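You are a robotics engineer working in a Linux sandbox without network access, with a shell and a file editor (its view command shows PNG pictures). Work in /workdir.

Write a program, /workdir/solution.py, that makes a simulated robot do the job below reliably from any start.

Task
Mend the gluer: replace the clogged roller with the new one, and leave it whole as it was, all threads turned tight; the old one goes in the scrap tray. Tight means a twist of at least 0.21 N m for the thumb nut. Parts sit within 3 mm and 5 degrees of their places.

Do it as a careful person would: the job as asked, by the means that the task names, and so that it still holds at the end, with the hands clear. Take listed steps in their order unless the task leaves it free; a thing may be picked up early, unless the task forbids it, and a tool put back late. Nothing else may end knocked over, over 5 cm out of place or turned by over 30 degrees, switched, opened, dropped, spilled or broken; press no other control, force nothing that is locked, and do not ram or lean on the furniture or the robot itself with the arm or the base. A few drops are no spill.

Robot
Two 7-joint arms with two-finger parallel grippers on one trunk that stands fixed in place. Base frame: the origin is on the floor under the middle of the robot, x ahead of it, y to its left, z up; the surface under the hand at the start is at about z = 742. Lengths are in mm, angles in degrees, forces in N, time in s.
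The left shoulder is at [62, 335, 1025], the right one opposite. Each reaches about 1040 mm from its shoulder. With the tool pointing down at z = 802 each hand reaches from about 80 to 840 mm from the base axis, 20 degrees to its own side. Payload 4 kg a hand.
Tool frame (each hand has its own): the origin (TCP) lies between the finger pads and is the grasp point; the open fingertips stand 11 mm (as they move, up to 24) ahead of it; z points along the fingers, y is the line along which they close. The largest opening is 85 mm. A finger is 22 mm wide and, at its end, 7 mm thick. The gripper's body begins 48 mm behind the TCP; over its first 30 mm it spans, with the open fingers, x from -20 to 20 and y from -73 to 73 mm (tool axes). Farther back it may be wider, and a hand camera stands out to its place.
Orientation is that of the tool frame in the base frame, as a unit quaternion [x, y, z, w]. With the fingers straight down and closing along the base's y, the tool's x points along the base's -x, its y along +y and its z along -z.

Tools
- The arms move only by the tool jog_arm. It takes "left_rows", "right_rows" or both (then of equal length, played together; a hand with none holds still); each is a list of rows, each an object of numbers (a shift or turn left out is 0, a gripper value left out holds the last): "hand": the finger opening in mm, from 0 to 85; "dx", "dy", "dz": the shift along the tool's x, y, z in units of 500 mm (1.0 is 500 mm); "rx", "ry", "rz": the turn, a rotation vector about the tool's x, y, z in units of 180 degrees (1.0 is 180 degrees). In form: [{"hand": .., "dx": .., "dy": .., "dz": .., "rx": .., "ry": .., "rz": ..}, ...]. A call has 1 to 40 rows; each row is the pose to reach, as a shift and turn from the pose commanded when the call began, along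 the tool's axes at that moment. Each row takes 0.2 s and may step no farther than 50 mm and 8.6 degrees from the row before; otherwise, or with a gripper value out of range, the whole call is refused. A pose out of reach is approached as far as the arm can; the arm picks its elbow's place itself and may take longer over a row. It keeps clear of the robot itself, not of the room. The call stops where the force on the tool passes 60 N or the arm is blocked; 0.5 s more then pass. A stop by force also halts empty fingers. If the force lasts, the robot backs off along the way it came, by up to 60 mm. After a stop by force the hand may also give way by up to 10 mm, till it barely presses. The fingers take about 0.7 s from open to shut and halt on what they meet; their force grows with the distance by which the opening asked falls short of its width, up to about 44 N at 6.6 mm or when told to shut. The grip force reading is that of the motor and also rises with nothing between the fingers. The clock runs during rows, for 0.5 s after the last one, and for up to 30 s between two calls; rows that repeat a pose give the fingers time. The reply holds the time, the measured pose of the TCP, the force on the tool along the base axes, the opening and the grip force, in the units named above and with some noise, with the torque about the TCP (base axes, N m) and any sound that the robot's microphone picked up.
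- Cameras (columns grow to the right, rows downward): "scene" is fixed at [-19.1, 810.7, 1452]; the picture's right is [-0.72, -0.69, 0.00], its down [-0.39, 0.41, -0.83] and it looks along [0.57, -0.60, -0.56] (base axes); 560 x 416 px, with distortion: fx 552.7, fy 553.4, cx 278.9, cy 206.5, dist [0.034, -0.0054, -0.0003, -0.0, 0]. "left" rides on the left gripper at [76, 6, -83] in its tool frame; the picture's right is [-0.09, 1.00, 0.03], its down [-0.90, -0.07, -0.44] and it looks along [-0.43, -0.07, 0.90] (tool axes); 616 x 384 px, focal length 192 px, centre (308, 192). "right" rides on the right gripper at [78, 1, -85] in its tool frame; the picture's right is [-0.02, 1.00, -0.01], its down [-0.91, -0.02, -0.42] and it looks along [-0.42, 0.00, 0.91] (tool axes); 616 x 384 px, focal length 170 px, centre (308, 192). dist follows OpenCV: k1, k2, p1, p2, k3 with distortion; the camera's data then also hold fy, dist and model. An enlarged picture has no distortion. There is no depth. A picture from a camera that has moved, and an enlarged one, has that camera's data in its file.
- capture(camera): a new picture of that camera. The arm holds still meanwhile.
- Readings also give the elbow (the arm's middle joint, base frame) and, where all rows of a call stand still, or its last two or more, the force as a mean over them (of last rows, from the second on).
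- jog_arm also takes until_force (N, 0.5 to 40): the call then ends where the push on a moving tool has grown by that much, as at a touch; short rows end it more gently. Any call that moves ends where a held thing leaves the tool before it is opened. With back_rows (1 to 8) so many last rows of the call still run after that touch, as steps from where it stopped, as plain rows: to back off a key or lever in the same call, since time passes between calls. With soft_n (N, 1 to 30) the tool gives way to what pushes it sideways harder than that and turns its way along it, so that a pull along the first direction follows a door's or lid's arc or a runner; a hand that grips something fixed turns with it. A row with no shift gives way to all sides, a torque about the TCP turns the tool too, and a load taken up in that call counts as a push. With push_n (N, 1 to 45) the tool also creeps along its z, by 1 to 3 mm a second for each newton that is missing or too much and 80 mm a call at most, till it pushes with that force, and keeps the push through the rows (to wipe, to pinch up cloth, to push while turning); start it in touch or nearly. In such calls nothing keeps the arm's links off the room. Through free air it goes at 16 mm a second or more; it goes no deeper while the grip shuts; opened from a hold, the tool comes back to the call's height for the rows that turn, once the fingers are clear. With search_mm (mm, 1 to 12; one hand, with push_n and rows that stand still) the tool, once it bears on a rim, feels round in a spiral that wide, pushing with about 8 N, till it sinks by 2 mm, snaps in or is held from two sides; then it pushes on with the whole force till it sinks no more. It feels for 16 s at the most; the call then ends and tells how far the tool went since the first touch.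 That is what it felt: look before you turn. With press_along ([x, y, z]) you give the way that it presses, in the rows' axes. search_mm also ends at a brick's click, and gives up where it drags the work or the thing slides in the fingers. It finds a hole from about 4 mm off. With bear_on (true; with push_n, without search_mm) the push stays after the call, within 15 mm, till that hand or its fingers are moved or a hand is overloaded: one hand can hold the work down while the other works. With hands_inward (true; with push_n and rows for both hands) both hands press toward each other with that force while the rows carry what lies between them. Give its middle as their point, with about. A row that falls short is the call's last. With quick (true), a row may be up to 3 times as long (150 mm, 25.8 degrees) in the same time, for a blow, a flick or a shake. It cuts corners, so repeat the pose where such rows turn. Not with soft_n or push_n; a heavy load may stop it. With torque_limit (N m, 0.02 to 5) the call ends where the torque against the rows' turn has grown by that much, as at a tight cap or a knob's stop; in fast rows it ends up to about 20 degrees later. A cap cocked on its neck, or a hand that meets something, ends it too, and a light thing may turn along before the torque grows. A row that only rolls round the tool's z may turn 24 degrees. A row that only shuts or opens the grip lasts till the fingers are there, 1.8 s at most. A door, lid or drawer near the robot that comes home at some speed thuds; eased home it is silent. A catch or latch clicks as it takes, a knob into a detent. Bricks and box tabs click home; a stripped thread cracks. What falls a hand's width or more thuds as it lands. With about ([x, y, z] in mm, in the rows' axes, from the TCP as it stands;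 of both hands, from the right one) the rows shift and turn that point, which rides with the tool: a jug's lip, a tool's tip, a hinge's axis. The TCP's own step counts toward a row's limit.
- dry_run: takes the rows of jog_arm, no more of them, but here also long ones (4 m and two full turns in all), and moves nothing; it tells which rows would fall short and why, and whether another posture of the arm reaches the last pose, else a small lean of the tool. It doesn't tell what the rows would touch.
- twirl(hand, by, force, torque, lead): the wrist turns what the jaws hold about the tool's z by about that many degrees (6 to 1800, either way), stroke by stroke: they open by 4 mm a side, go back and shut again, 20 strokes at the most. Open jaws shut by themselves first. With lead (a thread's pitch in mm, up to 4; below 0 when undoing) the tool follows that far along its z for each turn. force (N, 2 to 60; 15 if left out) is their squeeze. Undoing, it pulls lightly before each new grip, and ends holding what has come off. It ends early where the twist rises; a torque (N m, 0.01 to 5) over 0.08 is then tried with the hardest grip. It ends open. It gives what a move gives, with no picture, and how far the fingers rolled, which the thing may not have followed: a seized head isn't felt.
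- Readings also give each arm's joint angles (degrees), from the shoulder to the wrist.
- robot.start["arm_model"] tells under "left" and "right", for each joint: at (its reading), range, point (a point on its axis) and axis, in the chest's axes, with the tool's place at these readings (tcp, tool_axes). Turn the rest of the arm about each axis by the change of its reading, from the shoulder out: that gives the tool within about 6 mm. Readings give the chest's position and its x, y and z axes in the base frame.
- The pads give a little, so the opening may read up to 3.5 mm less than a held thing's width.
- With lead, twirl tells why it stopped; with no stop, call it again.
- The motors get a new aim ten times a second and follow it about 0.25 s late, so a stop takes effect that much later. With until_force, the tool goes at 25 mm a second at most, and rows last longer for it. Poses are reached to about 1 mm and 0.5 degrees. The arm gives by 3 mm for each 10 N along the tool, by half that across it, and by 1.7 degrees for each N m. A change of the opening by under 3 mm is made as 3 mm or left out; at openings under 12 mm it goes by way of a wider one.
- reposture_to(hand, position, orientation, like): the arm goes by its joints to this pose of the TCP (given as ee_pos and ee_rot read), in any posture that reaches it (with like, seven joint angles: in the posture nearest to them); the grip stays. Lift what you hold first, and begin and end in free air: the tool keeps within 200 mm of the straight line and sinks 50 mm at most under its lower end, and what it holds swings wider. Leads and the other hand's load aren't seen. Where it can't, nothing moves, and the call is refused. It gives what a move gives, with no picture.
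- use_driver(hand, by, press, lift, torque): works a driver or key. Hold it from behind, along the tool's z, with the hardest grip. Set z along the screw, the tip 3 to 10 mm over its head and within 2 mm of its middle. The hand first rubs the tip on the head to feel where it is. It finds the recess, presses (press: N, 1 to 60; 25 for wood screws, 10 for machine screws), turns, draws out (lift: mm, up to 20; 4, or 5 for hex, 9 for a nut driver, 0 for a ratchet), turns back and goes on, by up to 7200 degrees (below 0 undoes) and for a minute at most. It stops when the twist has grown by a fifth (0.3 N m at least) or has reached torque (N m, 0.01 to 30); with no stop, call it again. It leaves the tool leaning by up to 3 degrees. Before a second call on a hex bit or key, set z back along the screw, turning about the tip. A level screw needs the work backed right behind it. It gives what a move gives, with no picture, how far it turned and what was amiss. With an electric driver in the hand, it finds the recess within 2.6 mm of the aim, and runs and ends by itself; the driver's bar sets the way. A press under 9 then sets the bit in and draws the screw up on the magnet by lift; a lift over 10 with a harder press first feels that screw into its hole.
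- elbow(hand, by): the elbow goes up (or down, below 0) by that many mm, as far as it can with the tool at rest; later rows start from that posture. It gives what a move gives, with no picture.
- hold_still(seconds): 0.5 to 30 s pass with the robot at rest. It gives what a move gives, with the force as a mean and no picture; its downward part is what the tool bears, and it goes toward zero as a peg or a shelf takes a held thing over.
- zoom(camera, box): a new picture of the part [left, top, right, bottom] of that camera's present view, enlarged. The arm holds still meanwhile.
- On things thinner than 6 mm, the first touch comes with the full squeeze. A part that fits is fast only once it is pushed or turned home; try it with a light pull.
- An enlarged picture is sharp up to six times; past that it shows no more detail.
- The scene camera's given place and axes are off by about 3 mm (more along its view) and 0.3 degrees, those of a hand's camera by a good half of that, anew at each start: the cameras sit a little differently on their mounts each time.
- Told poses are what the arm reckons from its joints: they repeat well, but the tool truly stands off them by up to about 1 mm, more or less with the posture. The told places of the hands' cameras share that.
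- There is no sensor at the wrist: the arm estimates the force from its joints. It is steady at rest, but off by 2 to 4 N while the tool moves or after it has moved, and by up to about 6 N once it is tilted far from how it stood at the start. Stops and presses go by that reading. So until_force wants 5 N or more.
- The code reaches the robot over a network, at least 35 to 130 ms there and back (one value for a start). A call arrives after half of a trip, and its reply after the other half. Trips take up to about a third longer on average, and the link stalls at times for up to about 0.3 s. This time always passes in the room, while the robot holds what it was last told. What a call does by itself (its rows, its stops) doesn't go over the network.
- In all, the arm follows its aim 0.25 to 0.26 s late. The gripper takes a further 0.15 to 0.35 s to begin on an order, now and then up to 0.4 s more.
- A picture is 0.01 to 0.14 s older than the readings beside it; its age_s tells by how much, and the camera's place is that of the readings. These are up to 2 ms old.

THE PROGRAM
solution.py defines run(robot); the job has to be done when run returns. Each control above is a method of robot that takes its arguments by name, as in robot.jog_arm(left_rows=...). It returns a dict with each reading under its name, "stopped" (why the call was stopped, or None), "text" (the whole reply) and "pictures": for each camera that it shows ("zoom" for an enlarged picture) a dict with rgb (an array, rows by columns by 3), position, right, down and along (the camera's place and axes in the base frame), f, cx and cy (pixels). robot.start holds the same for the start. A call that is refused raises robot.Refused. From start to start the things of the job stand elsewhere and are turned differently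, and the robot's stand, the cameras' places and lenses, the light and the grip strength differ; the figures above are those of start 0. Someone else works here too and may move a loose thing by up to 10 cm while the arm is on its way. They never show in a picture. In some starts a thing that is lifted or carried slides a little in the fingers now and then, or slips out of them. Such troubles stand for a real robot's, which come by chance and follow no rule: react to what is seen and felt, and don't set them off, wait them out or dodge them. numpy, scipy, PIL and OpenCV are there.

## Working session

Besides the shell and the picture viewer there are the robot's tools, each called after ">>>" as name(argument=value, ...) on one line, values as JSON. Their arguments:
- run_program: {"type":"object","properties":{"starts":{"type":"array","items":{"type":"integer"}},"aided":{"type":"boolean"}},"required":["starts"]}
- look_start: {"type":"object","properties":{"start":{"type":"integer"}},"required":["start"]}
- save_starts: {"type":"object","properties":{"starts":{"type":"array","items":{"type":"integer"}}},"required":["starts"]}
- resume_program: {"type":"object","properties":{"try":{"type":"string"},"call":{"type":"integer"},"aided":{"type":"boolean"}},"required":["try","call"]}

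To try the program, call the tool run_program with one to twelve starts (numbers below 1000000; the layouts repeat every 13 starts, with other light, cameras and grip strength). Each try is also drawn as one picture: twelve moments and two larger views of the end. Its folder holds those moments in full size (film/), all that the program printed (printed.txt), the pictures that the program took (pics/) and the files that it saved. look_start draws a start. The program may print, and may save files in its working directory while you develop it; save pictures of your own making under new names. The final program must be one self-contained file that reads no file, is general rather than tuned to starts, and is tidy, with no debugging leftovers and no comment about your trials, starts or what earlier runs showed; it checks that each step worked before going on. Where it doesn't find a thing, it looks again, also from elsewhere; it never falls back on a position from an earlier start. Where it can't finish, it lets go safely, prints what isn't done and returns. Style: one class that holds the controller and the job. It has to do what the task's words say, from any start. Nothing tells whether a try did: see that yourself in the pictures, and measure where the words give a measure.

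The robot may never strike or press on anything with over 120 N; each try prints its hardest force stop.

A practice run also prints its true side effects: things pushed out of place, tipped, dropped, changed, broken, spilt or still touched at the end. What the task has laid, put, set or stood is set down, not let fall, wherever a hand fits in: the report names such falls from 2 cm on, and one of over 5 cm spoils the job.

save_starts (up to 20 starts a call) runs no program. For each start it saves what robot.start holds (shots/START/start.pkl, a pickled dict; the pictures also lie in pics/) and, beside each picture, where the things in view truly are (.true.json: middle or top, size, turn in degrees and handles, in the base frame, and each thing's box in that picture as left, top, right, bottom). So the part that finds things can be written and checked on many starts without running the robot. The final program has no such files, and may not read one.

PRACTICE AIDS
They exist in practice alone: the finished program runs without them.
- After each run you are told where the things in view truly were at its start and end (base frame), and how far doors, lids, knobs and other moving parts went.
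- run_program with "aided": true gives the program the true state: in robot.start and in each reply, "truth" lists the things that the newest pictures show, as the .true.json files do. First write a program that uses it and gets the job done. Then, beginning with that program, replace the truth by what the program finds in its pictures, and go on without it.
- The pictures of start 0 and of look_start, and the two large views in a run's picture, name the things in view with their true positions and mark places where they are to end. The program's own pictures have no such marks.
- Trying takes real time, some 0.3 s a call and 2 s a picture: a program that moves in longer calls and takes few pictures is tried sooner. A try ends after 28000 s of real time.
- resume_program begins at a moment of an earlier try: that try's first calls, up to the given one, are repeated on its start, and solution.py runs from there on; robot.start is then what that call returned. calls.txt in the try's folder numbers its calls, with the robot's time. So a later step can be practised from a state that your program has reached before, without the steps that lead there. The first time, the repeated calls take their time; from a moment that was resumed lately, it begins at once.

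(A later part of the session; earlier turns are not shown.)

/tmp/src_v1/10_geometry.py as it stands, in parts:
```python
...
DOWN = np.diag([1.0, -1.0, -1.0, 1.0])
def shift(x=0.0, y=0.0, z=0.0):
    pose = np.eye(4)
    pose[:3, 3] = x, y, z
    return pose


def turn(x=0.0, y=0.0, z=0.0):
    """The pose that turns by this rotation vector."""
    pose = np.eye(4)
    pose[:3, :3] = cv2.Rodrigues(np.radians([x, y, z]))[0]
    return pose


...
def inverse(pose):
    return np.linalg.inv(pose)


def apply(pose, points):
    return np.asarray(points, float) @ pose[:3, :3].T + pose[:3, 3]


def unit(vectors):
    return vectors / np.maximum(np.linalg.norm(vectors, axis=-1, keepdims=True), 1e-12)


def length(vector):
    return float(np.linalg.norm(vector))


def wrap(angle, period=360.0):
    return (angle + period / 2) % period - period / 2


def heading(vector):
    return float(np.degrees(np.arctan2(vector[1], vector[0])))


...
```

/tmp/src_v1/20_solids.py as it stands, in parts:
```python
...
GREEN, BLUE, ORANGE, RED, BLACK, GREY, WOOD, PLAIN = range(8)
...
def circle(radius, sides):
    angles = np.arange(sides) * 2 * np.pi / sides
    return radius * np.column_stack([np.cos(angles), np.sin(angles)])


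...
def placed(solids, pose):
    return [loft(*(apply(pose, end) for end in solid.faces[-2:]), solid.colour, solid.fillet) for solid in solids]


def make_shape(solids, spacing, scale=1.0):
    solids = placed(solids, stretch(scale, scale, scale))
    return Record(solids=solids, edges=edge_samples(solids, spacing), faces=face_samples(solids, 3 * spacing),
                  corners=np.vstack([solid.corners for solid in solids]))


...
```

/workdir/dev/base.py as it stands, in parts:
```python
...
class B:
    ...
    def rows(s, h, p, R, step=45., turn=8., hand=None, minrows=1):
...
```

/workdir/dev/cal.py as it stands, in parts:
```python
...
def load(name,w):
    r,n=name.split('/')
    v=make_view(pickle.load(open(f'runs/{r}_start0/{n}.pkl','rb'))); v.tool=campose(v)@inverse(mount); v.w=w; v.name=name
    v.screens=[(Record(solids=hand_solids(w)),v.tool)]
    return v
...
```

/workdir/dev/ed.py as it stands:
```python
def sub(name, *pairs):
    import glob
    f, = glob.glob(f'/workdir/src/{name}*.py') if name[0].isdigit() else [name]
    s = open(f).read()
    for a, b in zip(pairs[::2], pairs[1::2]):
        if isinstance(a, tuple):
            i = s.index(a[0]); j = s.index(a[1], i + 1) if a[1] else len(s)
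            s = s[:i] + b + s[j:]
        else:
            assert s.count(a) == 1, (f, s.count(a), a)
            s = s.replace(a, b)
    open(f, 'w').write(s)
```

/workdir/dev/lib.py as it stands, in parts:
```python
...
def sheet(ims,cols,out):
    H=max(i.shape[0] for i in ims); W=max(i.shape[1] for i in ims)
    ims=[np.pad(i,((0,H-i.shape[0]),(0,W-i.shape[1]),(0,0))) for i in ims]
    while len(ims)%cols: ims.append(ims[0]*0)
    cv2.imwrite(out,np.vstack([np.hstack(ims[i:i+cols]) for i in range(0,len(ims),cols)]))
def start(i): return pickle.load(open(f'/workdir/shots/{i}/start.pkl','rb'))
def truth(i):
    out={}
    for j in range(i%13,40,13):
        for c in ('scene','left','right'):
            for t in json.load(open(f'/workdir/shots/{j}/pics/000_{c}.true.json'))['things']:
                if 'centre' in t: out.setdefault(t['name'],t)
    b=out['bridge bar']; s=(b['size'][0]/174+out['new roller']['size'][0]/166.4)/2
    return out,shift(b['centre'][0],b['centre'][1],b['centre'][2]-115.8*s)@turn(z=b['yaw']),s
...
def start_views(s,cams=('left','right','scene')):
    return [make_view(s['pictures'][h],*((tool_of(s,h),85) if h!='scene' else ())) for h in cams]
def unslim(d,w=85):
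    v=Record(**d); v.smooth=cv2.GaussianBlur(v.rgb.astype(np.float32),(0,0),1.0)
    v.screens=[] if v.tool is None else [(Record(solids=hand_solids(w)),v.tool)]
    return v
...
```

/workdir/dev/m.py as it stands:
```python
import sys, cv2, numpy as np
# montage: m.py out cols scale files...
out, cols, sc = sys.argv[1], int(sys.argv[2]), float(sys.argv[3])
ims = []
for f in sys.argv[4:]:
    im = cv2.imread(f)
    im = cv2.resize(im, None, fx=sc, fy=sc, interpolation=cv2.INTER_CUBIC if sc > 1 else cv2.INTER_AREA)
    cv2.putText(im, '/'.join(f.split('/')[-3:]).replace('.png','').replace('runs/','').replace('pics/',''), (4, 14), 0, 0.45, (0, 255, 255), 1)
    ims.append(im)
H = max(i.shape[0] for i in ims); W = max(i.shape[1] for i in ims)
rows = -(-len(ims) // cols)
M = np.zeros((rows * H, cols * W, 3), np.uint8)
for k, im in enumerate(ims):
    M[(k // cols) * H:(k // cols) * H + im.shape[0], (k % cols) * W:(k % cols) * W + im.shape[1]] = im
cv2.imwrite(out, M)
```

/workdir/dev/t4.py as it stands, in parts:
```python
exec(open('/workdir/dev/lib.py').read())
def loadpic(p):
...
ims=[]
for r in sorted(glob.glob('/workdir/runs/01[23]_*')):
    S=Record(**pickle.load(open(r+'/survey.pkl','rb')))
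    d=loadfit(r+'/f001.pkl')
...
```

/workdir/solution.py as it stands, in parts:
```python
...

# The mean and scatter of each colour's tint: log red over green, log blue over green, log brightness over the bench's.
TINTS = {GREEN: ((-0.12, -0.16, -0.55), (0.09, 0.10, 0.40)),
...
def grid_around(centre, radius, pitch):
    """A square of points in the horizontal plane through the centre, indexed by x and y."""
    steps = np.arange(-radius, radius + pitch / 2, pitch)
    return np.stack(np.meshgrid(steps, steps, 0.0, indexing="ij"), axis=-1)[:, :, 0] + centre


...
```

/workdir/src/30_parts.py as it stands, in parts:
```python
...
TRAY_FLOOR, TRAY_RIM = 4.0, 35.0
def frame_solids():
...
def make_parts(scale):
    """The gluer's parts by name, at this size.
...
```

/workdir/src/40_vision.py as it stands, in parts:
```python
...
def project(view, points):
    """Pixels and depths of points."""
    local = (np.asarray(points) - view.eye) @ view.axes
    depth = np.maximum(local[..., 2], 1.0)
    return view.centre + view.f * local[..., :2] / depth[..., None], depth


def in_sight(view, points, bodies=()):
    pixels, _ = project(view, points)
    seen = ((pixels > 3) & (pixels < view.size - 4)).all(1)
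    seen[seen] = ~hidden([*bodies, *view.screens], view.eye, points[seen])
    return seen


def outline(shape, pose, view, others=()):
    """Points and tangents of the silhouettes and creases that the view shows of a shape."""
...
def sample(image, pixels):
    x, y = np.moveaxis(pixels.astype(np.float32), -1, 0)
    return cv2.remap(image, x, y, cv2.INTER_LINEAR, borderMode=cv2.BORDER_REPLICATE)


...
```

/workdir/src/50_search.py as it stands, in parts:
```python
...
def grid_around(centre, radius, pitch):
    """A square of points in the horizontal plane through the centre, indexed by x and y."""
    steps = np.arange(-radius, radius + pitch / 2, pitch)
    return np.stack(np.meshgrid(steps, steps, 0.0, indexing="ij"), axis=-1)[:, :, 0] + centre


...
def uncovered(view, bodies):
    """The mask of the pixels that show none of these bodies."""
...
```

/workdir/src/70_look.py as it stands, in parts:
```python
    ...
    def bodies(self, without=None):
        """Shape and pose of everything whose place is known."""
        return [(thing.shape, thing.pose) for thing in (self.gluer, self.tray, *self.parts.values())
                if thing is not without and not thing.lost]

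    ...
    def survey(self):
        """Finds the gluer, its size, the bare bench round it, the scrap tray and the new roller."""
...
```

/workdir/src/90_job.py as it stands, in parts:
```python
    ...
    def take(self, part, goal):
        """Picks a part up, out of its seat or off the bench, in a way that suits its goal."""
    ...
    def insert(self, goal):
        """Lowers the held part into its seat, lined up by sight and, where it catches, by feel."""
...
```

>>> run_program(starts=[1,3,4,5,6,8,9,10,11,12])

```text
start 1: the program ran to its end; ended at 1206 s after 663 calls; force stops 0; side effects: none; picture: runs/015_start1/film.png
truly, at the start (base frame, mm): new roller middle [427.0, 155.0, 767.0], turned -86.0 degrees; pressure roller middle [601.0, 96.0, 837.0], turned -89.0 degrees; spacer block middle [603.0, 9.0, 816.0], turned -89.0 degrees; spacer block middle [600.0, 184.0, 816.0], turned 91.0 degrees; bridge bar middle [602.0, 96.0, 863.0], turned -89.0 degrees; thumb nut middle [649.0, 20.0, 865.0], turned -89.0 degrees; thumb nut middle [555.0, 173.0, 866.0], turned -146.0 degrees; clogged roller middle [602.0, 96.0, 794.0], turned -89.0 degrees; scrap tray top [717.0, -172.0, 750.0], turned -99.0 degrees; roller cradle middle [598.0, 421.0, 752.0], turned -63.0 degrees
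truly, at the end (base frame, mm): new roller middle [602.0, 97.0, 794.0], turned -89.0 degrees; pressure roller middle [602.0, 96.0, 837.0], turned -89.0 degrees; spacer block middle [604.0, 8.0, 816.0], turned -89.0 degrees; spacer block middle [600.0, 185.0, 816.0], turned 91.0 degrees; bridge bar middle [603.0, 96.0, 863.0], turned 91.0 degrees; thumb nut middle [649.0, 20.0, 865.0], turned -7.0 degrees; thumb nut middle [555.0, 173.0, 865.0], turned 97.0 degrees; clogged roller middle [718.0, -170.0, 771.0], turned 81.0 degrees; scrap tray top [717.0, -172.0, 750.0], turned -99.0 degrees; right punched insole middle [477.0, -806.0, 761.0], turned -87.0 degrees; insole rest middle [482.0, -806.0, 752.0], turned 1.0 degrees
Once more: the bridge slipped out of the fingers.
calls 663 clock 1205.6 real 882 cpu 20

start 3: the program ran to its end; ended at 949 s after 567 calls; force stops 0; side effects: none; picture: runs/015_start3/film.png
truly, at the start (base frame, mm): new roller middle [389.0, 318.0, 763.0], turned -98.0 degrees; pressure roller middle [502.0, 114.0, 832.0], turned -96.0 degrees; spacer block middle [494.0, 28.0, 810.0], turned -96.0 degrees; spacer block middle [511.0, 200.0, 810.0], turned 84.0 degrees; bridge bar middle [503.0, 114.0, 857.0], turned -96.0 degrees; thumb nut middle [540.0, 34.0, 859.0], turned 33.0 degrees; thumb nut middle [465.0, 194.0, 859.0], turned -96.0 degrees; clogged roller middle [502.0, 114.0, 789.0], turned -96.0 degrees; scrap tray top [543.0, -184.0, 745.0], turned -111.0 degrees; roller cradle middle [562.0, 424.0, 748.0], turned 42.0 degrees; scrap tray middle [543.0, -184.0, 759.0], turned -111.0 degrees; leaflet middle [790.0, 377.0, 867.0], turned -90.0 degrees
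truly, at the end (base frame, mm): new roller middle [503.0, 113.0, 789.0], turned -96.0 degrees; pressure roller middle [503.0, 114.0, 832.0], turned -96.0 degrees; spacer block middle [494.0, 27.0, 810.0], turned -96.0 degrees; spacer block middle [511.0, 200.0, 810.0], turned 84.0 degrees; bridge bar middle [504.0, 114.0, 857.0], turned -96.0 degrees; thumb nut middle [540.0, 34.0, 859.0], turned -130.0 degrees; thumb nut middle [465.0, 194.0, 859.0], turned 23.0 degrees; clogged roller middle [544.0, -182.0, 766.0], turned 69.0 degrees; scrap tray top [543.0, -184.0, 745.0], turned -111.0 degrees; right pegged last middle [464.0, -747.0, 780.0], turned -3.0 degrees; right punched insole middle [271.0, -768.0, 757.0], turned -94.0 degrees; insole rest middle [276.0, -768.0, 748.0], turned -6.0 degrees; left pegged last middle [455.0, -841.0, 780.0], turned -9.0 degrees; roller cradle middle [562.0, 424.0, 748.0], turned 42.0 degrees
calls 567 clock 949.3 real 712 cpu 18

start 4: the program ran to its end; ended at 86 s after 57 calls; force stops 0; side effects: none; picture: runs/015_start4/film.png
truly, at the start (base frame, mm): new roller middle [520.0, 294.0, 758.0], turned 47.0 degrees; pressure roller middle [599.0, 37.0, 823.0], turned -88.0 degrees; spacer block middle [602.0, -52.0, 801.0], turned -88.0 degrees; spacer block middle [596.0, 125.0, 801.0], turned 92.0 degrees; bridge bar middle [599.0, 37.0, 848.0], turned -88.0 degrees; thumb nut middle [648.0, -39.0, 850.0], turned -88.0 degrees; thumb nut middle [550.0, 113.0, 850.0], turned -88.0 degrees; clogged roller middle [599.0, 37.0, 779.0], turned -88.0 degrees; scrap tray top [694.0, -273.0, 735.0], turned -92.0 degrees; roller cradle middle [520.0, 294.0, 736.0], turned -133.0 degrees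; scrap tray middle [694.0, -273.0, 750.0], turned -92.0 degrees; leaflet middle [849.0, 356.0, 865.0], turned -77.0 degrees
truly, at the end (base frame, mm): new roller middle [520.0, 294.0, 758.0], turned 47.0 degrees; pressure roller middle [599.0, 37.0, 823.0], turned -88.0 degrees; spacer block middle [602.0, -52.0, 801.0], turned -88.0 degrees; spacer block middle [596.0, 125.0, 801.0], turned 92.0 degrees; bridge bar middle [599.0, 37.0, 848.0], turned -88.0 degrees; thumb nut middle [550.0, 113.0, 850.0], turned -88.0 degrees; clogged roller middle [599.0, 37.0, 779.0], turned -88.0 degrees; scrap tray top [694.0, -273.0, 735.0], turned -92.0 degrees
Not finished: the new roller is not to be seen.
calls 57 clock 85.7 real 80 cpu 14

start 5: the program ran to its end; ended at 876 s after 536 calls; force stops 0; side effects: none; picture: runs/015_start5/film.png
truly, at the start (base frame, mm): new roller middle [522.0, 583.0, 773.0], turned -117.0 degrees; pressure roller middle [501.0, 214.0, 847.0], turned -89.0 degrees; spacer block middle [503.0, 118.0, 823.0], turned -89.0 degrees; spacer block middle [499.0, 310.0, 823.0], turned 91.0 degrees; bridge bar middle [502.0, 214.0, 875.0], turned -89.0 degrees; thumb nut middle [554.0, 131.0, 878.0], turned -29.0 degrees; thumb nut middle [450.0, 298.0, 877.0], turned -89.0 degrees; clogged roller middle [501.0, 214.0, 799.0], turned -89.0 degrees; scrap tray top [616.0, -89.0, 750.0], turned -80.0 degrees; scrap tray middle [616.0, -89.0, 763.0], turned -80.0 degrees; roller cradle middle [490.0, 460.0, 753.0], turned -126.0 degrees
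truly, at the end (base frame, mm): new roller middle [502.0, 214.0, 799.0], turned 91.0 degrees; pressure roller middle [502.0, 215.0, 847.0], turned -89.0 degrees; spacer block middle [503.0, 118.0, 823.0], turned -89.0 degrees; spacer block middle [500.0, 311.0, 823.0], turned 91.0 degrees; bridge bar middle [502.0, 214.0, 875.0], turned -89.0 degrees; thumb nut middle [554.0, 131.0, 877.0], turned -76.0 degrees; thumb nut middle [450.0, 298.0, 877.0], turned 37.0 degrees; clogged roller middle [618.0, -86.0, 773.0], turned -80.0 degrees; scrap tray top [616.0, -89.0, 750.0], turned -80.0 degrees; right punched insole middle [383.0, -689.0, 761.0], turned -87.0 degrees; insole rest middle [388.0, -688.0, 753.0], turned 1.0 degrees; right pegged last middle [572.0, -644.0, 784.0], turned 4.0 degrees; roller cradle middle [490.0, 460.0, 753.0], turned -126.0 degrees; left pegged last middle [575.0, -739.0, 784.0], turned -2.0 degrees
calls 536 clock 876.3 real 672 cpu 18

start 6: the program ran to its end; ended at 1110 s after 631 calls; force stops 0; side effects: none; picture: runs/015_start6/film.png
truly, at the start (base frame, mm): new roller middle [749.0, 264.0, 777.0], turned -119.0 degrees; pressure roller middle [651.0, -22.0, 843.0], turned -86.0 degrees; spacer block middle [657.0, -112.0, 821.0], turned -86.0 degrees; spacer block middle [645.0, 68.0, 821.0], turned 94.0 degrees; bridge bar middle [651.0, -22.0, 870.0], turned -86.0 degrees; thumb nut middle [704.0, -98.0, 872.0], turned -86.0 degrees; thumb nut middle [599.0, 54.0, 872.0], turned 143.0 degrees; clogged roller middle [651.0, -22.0, 798.0], turned -86.0 degrees; scrap tray top [763.0, -290.0, 753.0], turned -84.0 degrees
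truly, at the end (base frame, mm): new roller middle [651.0, -23.0, 798.0], turned -86.0 degrees; pressure roller middle [652.0, -22.0, 843.0], turned -86.0 degrees; spacer block middle [658.0, -113.0, 821.0], turned -86.0 degrees; spacer block middle [645.0, 69.0, 821.0], turned 94.0 degrees; bridge bar middle [652.0, -21.0, 870.0], turned -86.0 degrees; thumb nut middle [704.0, -98.0, 872.0], turned -127.0 degrees; thumb nut middle [599.0, 54.0, 872.0], turned 170.0 degrees; clogged roller middle [764.0, -288.0, 775.0], turned -84.0 degrees; scrap tray top [763.0, -290.0, 753.0], turned -84.0 degrees
calls 631 clock 1109.9 real 837 cpu 19

start 8: the program ran to its end; ended at 963 s after 570 calls; force stops 0; side effects: none; picture: runs/015_start8/film.png
truly, at the start (base frame, mm): new roller middle [599.0, 399.0, 766.0], turned 170.0 degrees; pressure roller middle [655.0, 231.0, 837.0], turned -91.0 degrees; spacer block middle [653.0, 143.0, 815.0], turned -91.0 degrees; spacer block middle [657.0, 320.0, 815.0], turned 89.0 degrees; bridge bar middle [655.0, 231.0, 863.0], turned -91.0 degrees; thumb nut middle [700.0, 152.0, 866.0], turned -105.0 degrees; thumb nut middle [611.0, 310.0, 866.0], turned 79.0 degrees; clogged roller middle [655.0, 231.0, 793.0], turned -91.0 degrees; scrap tray top [730.0, -64.0, 748.0], turned -111.0 degrees; roller cradle middle [643.0, 547.0, 751.0], turned 79.0 degrees
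truly, at the end (base frame, mm): new roller middle [655.0, 231.0, 793.0], turned -91.0 degrees; pressure roller middle [655.0, 231.0, 837.0], turned -91.0 degrees; spacer block middle [653.0, 142.0, 815.0], turned -91.0 degrees; spacer block middle [657.0, 321.0, 815.0], turned 89.0 degrees; bridge bar middle [656.0, 231.0, 863.0], turned -91.0 degrees; thumb nut middle [700.0, 152.0, 865.0], turned -162.0 degrees; thumb nut middle [611.0, 310.0, 865.0], turned -42.0 degrees; clogged roller middle [729.0, -63.0, 770.0], turned 68.0 degrees; scrap tray top [730.0, -64.0, 748.0], turned -111.0 degrees; right punched insole middle [493.0, -665.0, 759.0], turned -89.0 degrees; insole rest middle [498.0, -665.0, 751.0], turned -1.0 degrees
calls 570 clock 962.6 real 732 cpu 18

start 9: the program ran to its end; ended at 497 s after 296 calls; force stops 0; side effects: gr spacer is still touched; picture: runs/015_start9/film.png
truly, at the start (base frame, mm): new roller middle [675.0, 596.0, 755.0], turned 24.0 degrees; pressure roller middle [596.0, 359.0, 834.0], turned -84.0 degrees; spacer block middle [606.0, 261.0, 809.0], turned -84.0 degrees; spacer block middle [585.0, 456.0, 809.0], turned 96.0 degrees; bridge bar middle [596.0, 359.0, 862.0], turned -84.0 degrees; thumb nut middle [656.0, 278.0, 865.0], turned 119.0 degrees; thumb nut middle [536.0, 439.0, 866.0], turned 0.0 degrees; clogged roller middle [596.0, 359.0, 785.0], turned -84.0 degrees; scrap tray top [725.0, 98.0, 735.0], turned -74.0 degrees
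truly, at the end (base frame, mm): new roller middle [675.0, 596.0, 755.0], turned 24.0 degrees; pressure roller middle [432.0, 364.0, 755.0], turned -84.0 degrees; spacer block middle [554.0, 172.0, 746.0], turned -174.0 degrees; spacer block middle [343.0, 581.0, 1063.0], turned -100.0 degrees; bridge bar middle [516.0, 19.0, 749.0], turned -84.0 degrees; thumb nut middle [449.0, 224.0, 743.0], turned -57.0 degrees; thumb nut middle [481.0, 162.0, 743.0], turned 173.0 degrees; clogged roller middle [596.0, 359.0, 785.0], turned -84.0 degrees; scrap tray top [725.0, 98.0, 735.0], turned -74.0 degrees; right punched insole middle [554.0, -551.0, 747.0], turned -82.0 degrees; insole rest middle [560.0, -550.0, 738.0], turned 6.0 degrees; roller cradle middle [558.0, 627.0, 738.0], turned -56.0 degrees
Once more: the left spacer lies askew in the fingers.
Once more: the left spacer lies askew in the fingers.
Once more: the left spacer lies askew in the fingers.
Once more: the left spacer lies askew in the fingers.
Once more: the left spacer lies askew in the fingers.
Once more: the left spacer lies askew in the fingers.
Not finished: the left spacer could not be brought to its place.
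calls 296 clock 496.8 real 385 cpu 14

start 10: the program ran to its end; ended at 912 s after 550 calls; force stops 0; side effects: none; picture: runs/015_start10/film.png
truly, at the start (base frame, mm): new roller middle [479.0, 192.0, 759.0], turned 179.0 degrees; pressure roller middle [491.0, 38.0, 828.0], turned -92.0 degrees; spacer block middle [487.0, -48.0, 807.0], turned -92.0 degrees; spacer block middle [495.0, 124.0, 807.0], turned 87.0 degrees; bridge bar middle [492.0, 38.0, 854.0], turned -92.0 degrees; thumb nut middle [533.0, -40.0, 857.0], turned 169.0 degrees; thumb nut middle [450.0, 115.0, 856.0], turned -9.0 degrees; clogged roller middle [491.0, 38.0, 786.0], turned -92.0 degrees; scrap tray top [566.0, -232.0, 742.0], turned -84.0 degrees; roller cradle middle [552.0, 333.0, 744.0], turned -79.0 degrees; scrap tray middle [566.0, -232.0, 757.0], turned -84.0 degrees
truly, at the end (base frame, mm): new roller middle [492.0, 38.0, 786.0], turned -92.0 degrees; pressure roller middle [491.0, 37.0, 828.0], turned -93.0 degrees; spacer block middle [488.0, -49.0, 807.0], turned -93.0 degrees; spacer block middle [496.0, 124.0, 807.0], turned 88.0 degrees; bridge bar middle [492.0, 37.0, 853.0], turned -92.0 degrees; thumb nut middle [533.0, -40.0, 855.0], turned -18.0 degrees; thumb nut middle [450.0, 115.0, 855.0], turned 174.0 degrees; clogged roller middle [567.0, -232.0, 763.0], turned -85.0 degrees; scrap tray top [566.0, -232.0, 742.0], turned -84.0 degrees; right pegged last middle [502.0, -824.0, 778.0], turned 1.0 degrees; right punched insole middle [310.0, -856.0, 754.0], turned -90.0 degrees
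calls 550 clock 912.3 real 693 cpu 18

start 11: the program ran to its end; ended at 334 s after 183 calls; force stops 0; side effects: gr bridge is still touched; picture: runs/015_start11/film.png
truly, at the start (base frame, mm): new roller middle [403.0, 372.0, 767.0], turned -32.0 degrees; pressure roller middle [547.0, 393.0, 842.0], turned -52.0 degrees; spacer block middle [606.0, 319.0, 819.0], turned -52.0 degrees; spacer block middle [489.0, 467.0, 819.0], turned 128.0 degrees; bridge bar middle [548.0, 393.0, 870.0], turned -52.0 degrees; thumb nut middle [638.0, 359.0, 873.0], turned -23.0 degrees; thumb nut middle [458.0, 428.0, 873.0], turned -6.0 degrees; clogged roller middle [548.0, 393.0, 795.0], turned -52.0 degrees; scrap tray top [800.0, 254.0, 747.0], turned -52.0 degrees
truly, at the end (base frame, mm): new roller middle [403.0, 372.0, 767.0], turned -32.0 degrees; pressure roller middle [547.0, 393.0, 842.0], turned -52.0 degrees; spacer block middle [606.0, 319.0, 819.0], turned -52.0 degrees; spacer block middle [489.0, 467.0, 819.0], turned 128.0 degrees; bridge bar middle [344.0, 565.0, 1071.0], turned 80.0 degrees; thumb nut middle [504.0, 203.0, 754.0], turned -175.0 degrees; thumb nut middle [573.0, 183.0, 754.0], turned -76.0 degrees; clogged roller middle [548.0, 393.0, 795.0], turned -52.0 degrees; scrap tray top [800.0, 254.0, 747.0], turned -52.0 degrees; roller cradle middle [357.0, 682.0, 750.0], turned -4.0 degrees
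Once more: there is no room for the bridge.
Once more: there is no room for the bridge.
Once more: there is no room for the bridge.
Once more: there is no room for the bridge.
Once more: there is no room for the bridge.
Once more: there is no room for the bridge.
Not finished: the bridge could not be brought to its place.
calls 183 clock 334.1 real 273 cpu 13

start 12: the program ran to its end; ended at 1013 s after 594 calls; force stops 0; side effects: none; picture: runs/015_start12/film.png
truly, at the start (base frame, mm): new roller middle [607.0, 370.0, 776.0], turned 84.0 degrees; pressure roller middle [490.0, 87.0, 838.0], turned -86.0 degrees; spacer block middle [495.0, 2.0, 817.0], turned -86.0 degrees; spacer block middle [484.0, 173.0, 817.0], turned 94.0 degrees; bridge bar middle [490.0, 87.0, 863.0], turned -86.0 degrees; thumb nut middle [539.0, 15.0, 866.0], turned -34.0 degrees; thumb nut middle [441.0, 160.0, 866.0], turned 79.0 degrees; clogged roller middle [490.0, 87.0, 796.0], turned -86.0 degrees; scrap tray top [594.0, -195.0, 753.0], turned -100.0 degrees; scrap tray middle [594.0, -195.0, 768.0], turned -100.0 degrees; roller cradle middle [563.0, 342.0, 755.0], turned -100.0 degrees
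truly, at the end (base frame, mm): new roller middle [490.0, 87.0, 796.0], turned -86.0 degrees; pressure roller middle [490.0, 88.0, 838.0], turned -87.0 degrees; spacer block middle [496.0, 2.0, 817.0], turned -86.0 degrees; spacer block middle [485.0, 173.0, 817.0], turned 94.0 degrees; bridge bar middle [491.0, 87.0, 863.0], turned 94.0 degrees; thumb nut middle [539.0, 15.0, 865.0], turned 38.0 degrees; thumb nut middle [441.0, 160.0, 865.0], turned 66.0 degrees; clogged roller middle [595.0, -193.0, 774.0], turned -101.0 degrees; scrap tray top [594.0, -195.0, 753.0], turned -100.0 degrees; right punched insole middle [403.0, -820.0, 764.0], turned -84.0 degrees; insole rest middle [409.0, -819.0, 755.0], turned 4.0 degrees; right pegged last middle [591.0, -768.0, 788.0], turned 7.0 degrees
calls 594 clock 1012.6 real 783 cpu 19
```

```bash
cd /workdir && for s in 1 3 4 5 6 8 9 10 11 12; do echo "s$s $(grep -E 'mount|feel_height' runs/015_start$s/log.txt | sed 's/.*scale//; s/.*feel_height/feel/; s/  */ /g' | tr '\n' ' ') | $(grep -E 'tighten' runs/015_start$s/raw.txt | sed -E 's/.*stopped in row ([0-9]+).*/\1/; s/^.{20,}$/-/' | tr '\n' ' ')"; done; grep "new roller" runs/015_start4/log.txt | cut -c1-100 | head -8; grep -B3 -m1 '!!' runs/015_start9/log.txt | cut -c1-140; grep -B3 -A4 -m1 '!!' runs/015_start1/log.txt | cut -c1-140;  grep -B3 -m1 '!!' runs/015_start11/log.txt | cut -c1-140; n=$(grep -B1 -m1 '!!' runs/015_start9/log.txt | grep -o 'fit[0-9]*' | tr -d fit); python dev/m.py v/a.png 3 0.8 $(ls runs/015_start4/pics/*left.png | sed -n '6,7p') runs/015_start4/f001.jpg runs/015_start9/f0$n.jpg $(ls runs/015_start11/pics/*left.png | sed -n '6p') runs/015_start11/bare.png
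```

```text
s1  1.0078 sup 0.73 mount [-0.42 2.86 -0.01] [-0.08 0.09 -0.11] feel -> -2.18  1.0000 sup 0.71 mount [ 1.19 -0.08 1.55] [-0.12 -0.1 -0.06]  | 7 2 2 - - 2 2 2 
s3  0.9921 sup 0.69 mount [0.32 0.65 0.04] [-0.18 -0.03 0.03] feel -> -3.58  | 2 2 2 5 4 2 
s4  1.0175 sup 0.71 mount [-0.67 0.9 -0.05] [ 0.02 0.1 -0.1 ] feel -> 0.53  | 
s5  1.1013 sup 0.66 mount [ 2.02 0.4 -0.11] [-0.23 0.07 0.07] feel -> 1.76  | 2 2 2 3 2 2 
s6  1.0401 sup 0.72 mount [ 1.54 -0.21 -0.04] [-0.14 -0.07 -0.19] feel -> -0.31  1.0000 sup 0.74 mount [2.2 0.56 0.5 ] [-0.09 -0.07 -0.1 ]  | - - 2 2 2 - - - 3 3 3 
s8  1.0205 sup 0.68 mount [0.71 1.8 0.02] [ 0.1 -0.01 -0.09] feel -> -1.68  | - 2 2 2 - - - 5 2 2 
s9  1.1315 sup 0.72 mount [ 0.23 1.66 -0.01] [ 0.16 0.12 -0.2 ] feel -> -2.48  | 
s10  0.9863 sup 0.67 mount [ 0.23 -0.42 0.02] [-0.05 0.07 0.13] feel -> 2.88  | 4 5 2 7 2 2 
s11  1.0869 sup 0.69 mount [ 1.69 3.43 -0.04] [0.1 0.09 0.01] feel -> 0.25  | 
s12  0.9810 sup 0.70 mount [ 1.13 0.03 -0.01] [0.05 0.08 0.08] feel -> 0.33  | 2 3 5 - 2 2 2 
[25 42] find new roller
[29 49]   fit1 sight new roller reach 12 sup 0.05 d [ 5.56  0.75 -0.38 -0.19 -0.92  2.61]
[30 49]   fit2 sight new roller reach 12 sup 0.05 d [-4.    7.38 -4.8   0.4  15.31 11.16]
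[34 56]   fit3 sight new roller reach 12 sup 0.14 d [-5.52 -7.7  -0.35 -0.1  21.27 -5.28]
[35 56]   fit4 sight new roller reach 12 sup 0.09 d [ 3.51  5.16 -3.83 -0.2  -9.64 -5.65]
[39 61]   fit5 sight new roller reach 12 sup 0.15 d [ 17.39  -0.55  -2.05   0.38 -24.77  -7.98]
[40 61]   fit6 sight new roller reach 12 sup 0.10 d [-2.74 -2.82  4.37  0.5  12.1  -3.77]
[44 66]   fit7 sight new roller reach 12 sup 0.05 d [ 2.37 -1.61  1.51  0.22  3.51  4.17]
[262 455]   fit17 sight left spacer reach 4 sup 0.77 d [ 0.25  0.28 -0.3  -0.01  1.24  0.15]
[274 473]   fit18 check_hold left spacer reach 2 sup 0.32 d [ 0.73  0.84 -0.09  0.1   0.44  0.59]
[274 473]   fit19 check_hold left spacer reach 10 sup 0.40 d [-12.71  -0.07  17.11   0.37 -56.22  -0.68]
[274 473] !! park the left spacer lies askew in the fingers
[441 767] bring === bridge
[441 767]   choose_grip -> left [ 487.  -179.4  784.1][ 0.9 -0.   0. ] roll 51 strain 2 clash 2
[446 773]   fit46 sight bridge reach 4 sup 0.87 d [ 0.18 -0.3   0.01 -0.08 -0.18 -0.12]
[452 783] !! insert the bridge slipped out of the fingers
[453 784] find bridge
[457 787]   fit47 sight bridge reach 12 sup 0.77 d [ 3.47 -2.39 -0.02  0.24  0.25 -0.18]
[457 787]   find -> [ 490.  -183.5  745.7][179.8   0.2   0.2]
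[457 787]   choose_grip -> left [ 489.8 -183.3  784.1][-0.2 -0.2 -0.2] roll 50 strain 2 clash 2
[170 314]   fit8 sight bridge reach 4 sup 0.78 d [-0.12 -0.19  0.22  0.37 -0.29 -0.03]
[180 328]   fit9 check_hold bridge reach 2 sup 0.92 d [-1.27  0.15  0.13  0.09 -0.17 -0.16]
[180 328]   fit10 check_hold bridge reach 10 sup 0.92 d [-1.26  0.14  0.38  0.09 -0.01 -0.15]
[181 328] !! park there is no room for the bridge
```

View /workdir/v/a.png

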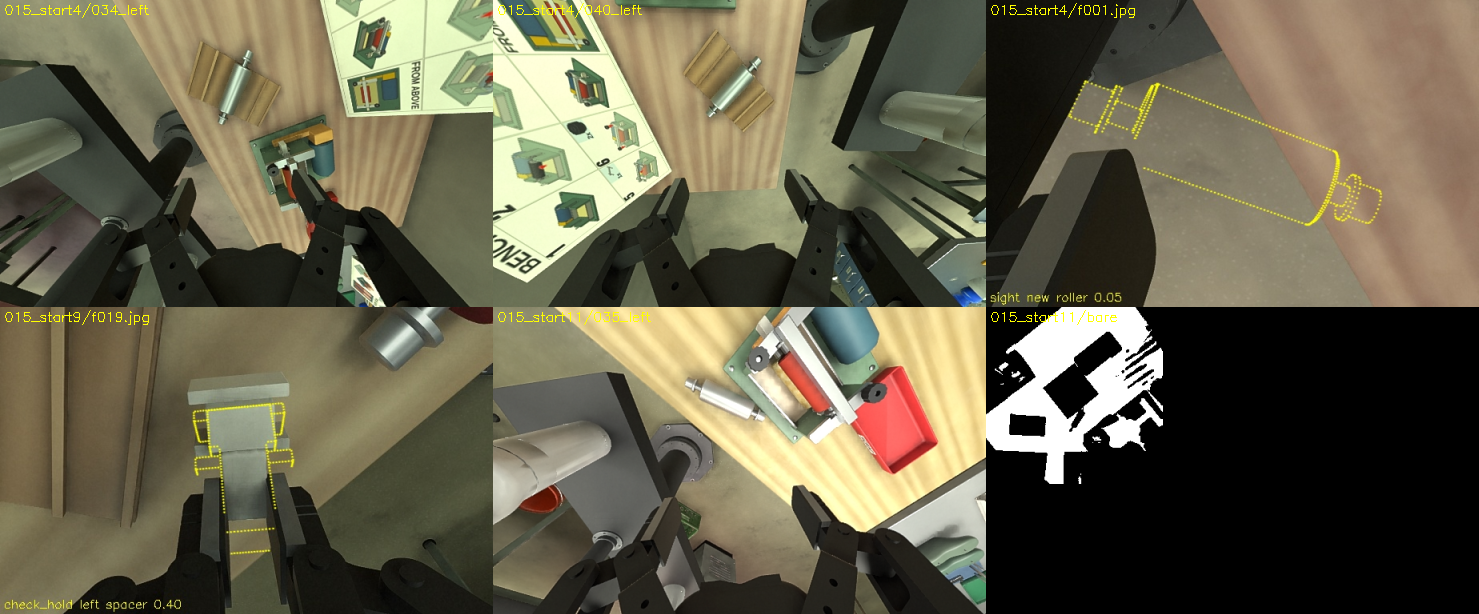

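```bash
cd /workdir && cat >> dev/lib.py <<'EOF'
def loadpic(p):
    d=json.load(open(p.replace('.png','.json'))); d['rgb']=cv2.imread(p)[:,:,::-1]; return d
def loadsurvey(r):
    S=Record(**pickle.load(open(r+'/survey.pkl','rb'))); S.overviews=[unslim(v) for v in S.overviews]
    S.known=[(t.shape,t.pose) for t in (S.gluer,*S.parts.values()) if t is not S.parts['new roller']]
    return S
EOF
cat > dev/t5.py <<'EOF'
exec(open('/workdir/dev/lib.py').read())
ims=[]
for r in ['013_start0','015_start1','013_start2','015_start3','012_start4','015_start5','015_start6','013_start7','015_start8','015_start9','015_start10','015_start11','015_start12']:
    S=loadsurvey('/workdir/runs/'+r)
    grid=apply(S.gluer.pose,grid_around((0,60,0),600,4.0))[:,40:-30].transpose(1,0,2)[::-1]
    st=[]
    for v in S.overviews[2:]:
        o=uncovered(v,v.screens); px=project(v,grid)[0]
        im=sample(v.rgb,px).astype(float); im[sample(o,px)<1]=np.nan; st.append(im)
    m=np.nan_to_num(np.nanmean(st,axis=0)).astype(np.uint8)[:,:,::-1].copy()
    for a in S.arms:
        p=apply(inverse(S.gluer.pose),a.shoulder); c=(int((p[0]+600)/4),int((540-p[1])/4))
        cv2.circle(m,c,int(720/4),(255,255,0),1); cv2.circle(m,c,int(250/4),(255,0,0),1)
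    cv2.putText(m,r[4:],(4,14),0,0.5,(0,0,255),1); ims.append(m)
sheet(ims,5,'/workdir/v/a.png')
EOF
python dev/t5.py 2>/dev/null
```

```text
(no output)
```

View /workdir/v/a.png

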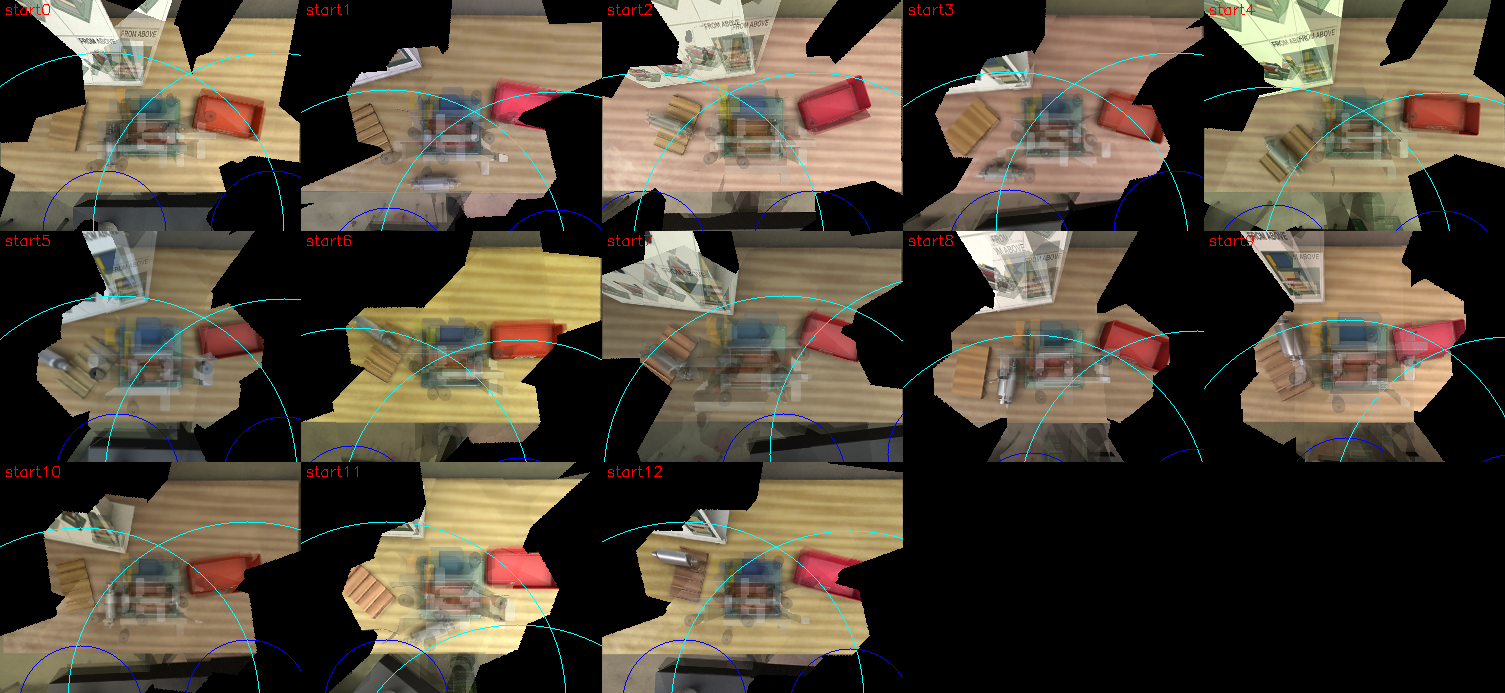

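```bash
cd /workdir && cat > src/50_search.py <<'EOF'
# ------------------------------------------------------------------------------------------------------ searching

# The mean and scatter of each colour's tint: log red over green, log blue over green, log brightness over the bench's.
TINTS = {GREEN: ((-0.12, -0.16, -0.55), (0.09, 0.10, 0.40)),
         BLUE: ((-0.22, 0.17, -0.70), (0.14, 0.13, 0.40)),
         ORANGE: ((0.17, -1.00, -0.20), (0.14, 0.35, 0.40)),
         RED: ((0.85, -0.20, -0.45), (0.20, 0.30, 0.50)),
         BLACK: ((0.02, -0.02, -1.10), (0.08, 0.10, 0.35)),
         GREY: ((0.03, -0.02, -0.05), (0.07, 0.09, 0.40))}
HEADINGS = 8


def grid_around(centre, radius, pitch):
    """A square of points in the horizontal plane through the centre, indexed by x and y."""
    steps = np.arange(-radius, radius + pitch / 2, pitch)
    return np.stack(np.meshgrid(steps, steps, 0.0, indexing="ij"), axis=-1)[:, :, 0] + centre


def fill_hull(image, pixels, value):
    cv2.fillConvexPoly(image, cv2.convexHull(np.clip(pixels, -3e4, 3e4).round().astype(np.int32)), value)


def uncovered(view, bodies=()):
    """The mask of the pixels that show neither the gripper nor any of these bodies."""
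    mask = np.ones(view.rgb.shape[:2], np.float32)
    for shape, pose in (*view.screens, *bodies):
        for solid in shape.solids:
            pixels, depth = project(view, apply(pose, solid.corners))
            if depth.max() > 1:
                fill_hull(mask, pixels, 0)
    return cv2.erode(mask, None, borderValue=0)


def read_colours(view, bench, known=()):
    """Gives the view its cues: how surely each pixel has each colour. Most of the bench's points are bare wood."""
    logs = np.log(view.smooth + 10)
    tint = np.dstack([logs[..., 0] - logs[..., 1], logs[..., 2] - logs[..., 1], logs.mean(2)])
    view.open, view.unknown = uncovered(view), uncovered(view, known)
    pixels, _ = project(view, bench)
    wood = sample(tint, pixels)[sample(view.unknown, pixels) == 1]
    wood = wood if len(wood) > 50 else tint[view.open == 1]
    mean, scatter = np.median(wood, axis=0), np.diag([0.04, 0.06, 0.25]) ** 2
    for _ in range(5):
        near = ((wood - mean) @ np.linalg.inv(scatter) * (wood - mean)).sum(1)
        core = wood[near <= max(8, np.percentile(near, 20))]
        mean, scatter = core.mean(0), np.cov(core.T) + np.diag([0.015, 0.02, 0.2]) ** 2
    oddness = ((tint - mean) @ np.linalg.inv(scatter) * (tint - mean)).sum(2).astype(np.float32)
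    view.wood = view.unknown * (cv2.medianBlur(oddness, 3) < 4.5 ** 2)
    tint[..., 0], tint[..., 2] = np.minimum(tint[..., 0], 1), tint[..., 2] - mean[2]
    odds = {colour: np.exp(-0.5 * (((tint - np.float32(usual)) / np.float32(spread)) ** 2).sum(2))
            for colour, (usual, spread) in TINTS.items()}
    total = sum(odds.values()) + 6 * np.exp(-0.3 * oddness) + 0.03
    view.cues = {colour: odds[colour] / total for colour in odds}
    return view


def edge_cues(view, centre, tolerance, known=()):
    """For each heading: how surely a level edge of that heading, of no known body, passes near each pixel."""
    radius = tolerance * view.f / project(view, centre)[1].clip(200)
    image = cv2.GaussianBlur(view.rgb.astype(np.float32), (0, 0), max(0.7, radius / 3))
    right, down = (cv2.Sobel(image, -1, *order, scale=max(1, radius / 3) / 4) for order in ((1, 0), (0, 1)))
    unexplained = np.ones(image.shape[:2], np.uint8)
    for shape, pose in known:
        points, tangents = outline(shape, pose, view, known)
        strokes = project(view, np.stack([points - tangents, points + tangents], axis=1))[0]
        cv2.polylines(unexplained, list(strokes.round().astype(np.int32)), False, 0, int(1.5 * radius + 1))
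    rays = (np.dstack(np.indices(image.shape[:2])[::-1]) - view.centre) / view.f
    cues = []
    for direction in circle(1, 2 * HEADINGS)[:HEADINGS] @ view.axes[:2]:
        x, y = np.split(unit(direction[:2] - rays * direction[2]).astype(np.float32), 2, axis=2)
        excess = contrast(right * y - down * x, image) - 1.5 * contrast(right * x + down * y, image)
        cues.append(ndimage.maximum_filter(edge_strength(excess.clip(0)) * unexplained, 2 * int(radius) + 1))
    return cues


def mean_at(views, images, points):
    """What the images, one for each view, show on average at a grid of points."""
    total, weight = 0.0, 0.2
    for view, image in zip(views, images):
        pixels, _ = project(view, points)
        seen = sample(view.open, pixels)[..., None]
        total, weight = total + seen * np.atleast_3d(sample(image, pixels)), weight + seen
    return total / weight


def red_oblong(views, centre, radius):
    """The pose and size of the largest unknown red patch at the level of the tray's rim, round a point."""
    grid = grid_around(centre + (0, 0, TRAY_RIM), radius, 2.0)
    red = mean_at(views, [view.cues[RED] * view.unknown for view in views], grid) > 0.5
    patches = cv2.findContours(red.astype(np.uint8), cv2.RETR_EXTERNAL, cv2.CHAIN_APPROX_SIMPLE)[0]
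    if not patches:
        return shift(*centre), (0, 0)
    corners = grid[0, 0, :2] + 2.0 * cv2.boxPoints(cv2.minAreaRect(max(patches, key=cv2.contourArea)))[:, ::-1]
    short, long = sorted(corners[[0, 2]] - corners[1], key=length)
    return shift(*corners.mean(0), centre[2]) @ turn(z=heading(long)), (length(long) - 4, length(short) - 4)


def bench_edge(views, frame):
    """The y of the bench's front edge, in a frame that stands square on the bench."""
    strip = grid_around((0, -400, 0), 300, 2.0)
    image = mean_at(views, [view.smooth for view in views], apply(frame, strip))
    image /= mean_at(views, [view.open for view in views], apply(frame, strip)) + 1e-6
    seen = image.min(2) > 1
    change = (image[:, 3:] - image[:, :-3]) * (seen[:, 3:] & seen[:, :-3])[..., None]
    sharpness = contrast(change.mean(0), image[:, -1].mean(0))
    return strip[0, np.flatnonzero(sharpness > 0.7 * sharpness.max())[-1], 1]


def thinned(rows, count):
    return rows[np.linspace(0, len(rows) - 1, min(count, len(rows))).astype(int)]


def search(shape, tilts, views, centre, radius, pitch, count, known=()):
    """The likeliest poses of a shape that lies round a point, on the bench or on known bodies, in any of the tilts.

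    They are those where the views show its edges and its colours, as it looks from above.
    """
    extent = np.linalg.norm(shape.corners, axis=1).max()
    colours, margin = sorted(set(shape.faces[:, 6].astype(int))), int(extent / pitch) + 2
    grid, zenith = grid_around(centre, radius + margin * pitch, pitch), np.array([0, 0, 3e4])
    relief = (1 - first_hit(known, centre + zenith, grid.reshape(-1, 3))) * zenith[2]
    relief = ndimage.minimum_filter(relief.reshape(grid.shape[:2]), 3).ravel()
    images = [np.dstack(edge_cues(view, centre, pitch, known) + [view.cues[c] for c in colours]) for view in views]
    volume = np.stack([np.moveaxis(mean_at(views, images, grid + (0, 0, level)), 2, 0)
                       for level in np.arange(0, relief.max() + 2 * extent + pitch, pitch)], axis=1)
    strides = np.array([len(grid), 1, len(grid) ** 2])
    cells = np.arange(len(grid) ** 2).reshape(grid.shape[:2])[margin:-margin, margin:-margin]
    overhead = Record(eye=zenith, axes=DOWN[:3, :3], f=1.0, centre=np.full(2, 9), size=np.full(2, 18), screens=[])

    def share(points, channels, origins):
        offsets = channels * volume[0].size + np.round(points / pitch).astype(int) @ strides
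        return sum(volume.take(origins + offset, mode="clip") for offset in offsets) / len(offsets)

    found = []
    for tilt in tilts:
        edges, tangents = (thinned(rows, 70) for rows in outline(shape, tilt, overhead))
        faces = apply(tilt, shape.faces[:, :3])
        on_top = (shape.faces[:, 3:6] @ tilt[2, :3] > 0.3) & in_sight(overhead, faces, [(shape, tilt)])
        patches = [thinned(faces[on_top & (shape.faces[:, 6] == colour)], 25) for colour in colours]
        feet = apply(tilt, shape.corners)
        feet = np.vstack([thinned(feet, 40), feet[feet[:, 2].argmin()]])
        for yaw in np.linspace(0, 360, 4 * int(0.7 * extent / pitch + 1), endpoint=False):
            spin = turn(z=yaw)
            heights = np.max([relief.take(cells + np.round(foot[:2] / pitch).astype(int) @ strides[:2]) - foot[2]
                              for foot in apply(spin, feet)], axis=0)
            origins = cells + np.round(heights / pitch).astype(int) * strides[2]
            bins = np.round((np.degrees(np.arctan2(tangents[:, 1], tangents[:, 0])) + yaw) / 180 * HEADINGS)
            scores = (0.1 + share(apply(spin, edges), bins.astype(int) % HEADINGS, origins)) ** 3
            for channel, patch in enumerate(patches, HEADINGS):
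                scores *= 0.3 + (share(apply(spin, patch), channel, origins) if len(patch) else 0)
            best = scores.argmax()
            place = grid.reshape(-1, 3)[cells.flat[best]] + (0, 0, heights.flat[best])
            found.append((scores.flat[best], shift(*place) @ spin @ tilt))
    poses = []
    for _, pose in sorted(found, key=lambda row: -row[0])[:20 * count]:
        if len(poses) < count and all(apart(shape, pose, other) > 2.5 * pitch for other in poses):
            poses.append(pose)
    return poses


EOF
cat > /tmp/e.py <<'EOF'
import sys; sys.path.insert(0,'/workdir/dev')
from ed import sub
sub('10','from scipy.spatial import ConvexHull\n','from scipy.spatial import KDTree\n')
sub('20','GREY, WOOD, PLAIN = range(8)','GREY, PLAIN = range(7)',
 ('def hidden(',None),
'''def apart(shape, first, second):
    """How far two poses of a shape differ, be it turned in a way that leaves it the same."""
    return KDTree(apply(first, shape.corners)).query(apply(second, shape.corners))[0].max()


def first_hit(bodies, eye, points):
    """The share of the way from the eye to each point that is clear of the bodies, each a pair of shape and pose."""
    clear = np.ones(len(points), np.float32)
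    for shape, pose in bodies:
        back = inverse(pose)
        origin = apply(back, eye)
        rays = (apply(back, points) - origin).astype(np.float32)
        for solid in shape.solids:
            slope = rays @ solid.normals.T.astype(np.float32)
            slope[slope == 0] = 1e-9
            crossing = (solid.offsets - 0.15 - solid.normals @ origin).astype(np.float32) / slope
            enter = np.where(slope < 0, crossing, 0).max(1, initial=0)
            leave = np.where(slope > 0, crossing, 1).min(1, initial=1)
            clear = np.where(enter < np.minimum(leave, clear), enter, clear)
    return clear


''')
sub('40','seen[seen] = ~hidden([*bodies, *view.screens], view.eye, points[seen])','seen[seen] = first_hit([*bodies, *view.screens], view.eye, points[seen]) == 1',
 'def nearby_edges(',
'''def contrast(change, colour):
    """A change of colour over the brightness at that place; a change of hue counts more than one of shade."""
    grey = change.mean(-1)
    return np.sqrt(grey ** 2 + 2 * ((change - grey[..., None]) ** 2).sum(-1)) / (colour.mean(-1) + 40)


def edge_strength(contrasts):
    return contrasts ** 2 / (contrasts ** 2 + 0.06 ** 2)


def nearby_edges(''',
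 ('    change = profile[:, 2:] - profile[:, :-2]','def edge_evidence'),
'''    slope = contrast(profile[:, 2:] - profile[:, :-2], np.zeros(3))
    left, middle, right = slope[:, :-2], slope[:, 1:-1], slope[:, 2:]
    offsets = steps[2:-2] + 0.5 * (right - left) / np.maximum(2 * middle - left - right, 1e-6)
    peaks = ((middle > left) & (middle >= right)) * contrast(profile[:, 3:-1] - profile[:, 1:-3], profile[:, 2:-2])
    best = np.argsort(-peaks, axis=1)[:, :4]
    return np.clip(np.take_along_axis(offsets, best, 1), -99, 99), edge_strength(np.take_along_axis(peaks, best, 1))


''')
EOF
python /tmp/e.py; cat > dev/t1.py <<'EOF'
exec(open('/workdir/dev/lib.py').read())
import time
fitted = [(part.shape, part.seat) for name, part in make_parts(1.0).items() if name != "new roller"]
solids = frame_solids() + [solid for shape, seat in fitted for solid in placed(shape.solids, seat)]
usual=make_shape(solids,4.0,1.05); middle=np.array([550,0,742.])
out=[]; t0=time.time()
for i in range(int(sys.argv[1])):
    s=start(i); _,G,sc=truth(i)
    views=[read_colours(v,grid_around(middle,260,6)) for v in start_views(s)]
    g=search(usual,[turn()],views,middle,600,12.0,1)[0]
    out.append(f'{i}:{length((g-G)[:2,3]):.0f}/{wrap(heading(g[:3,0])-heading(G[:3,0])):.0f}')
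print(*out, time.time()-t0)
EOF
python dev/t1.py 40
```

```text
Still running in the background as job /tmp/bash_jobs.1000/969c371519d0 (pid 3739).
```

```bash
cd /workdir && cat /tmp/bash_jobs.1000/969c371519d0/stdout; kill -- -$(cat /tmp/bash_jobs.1000/969c371519d0/pid); timeout 200 python -m cProfile -s tottime dev/t1.py 2 | head -16 | cut -c1-150
```

```text
(no output)
```

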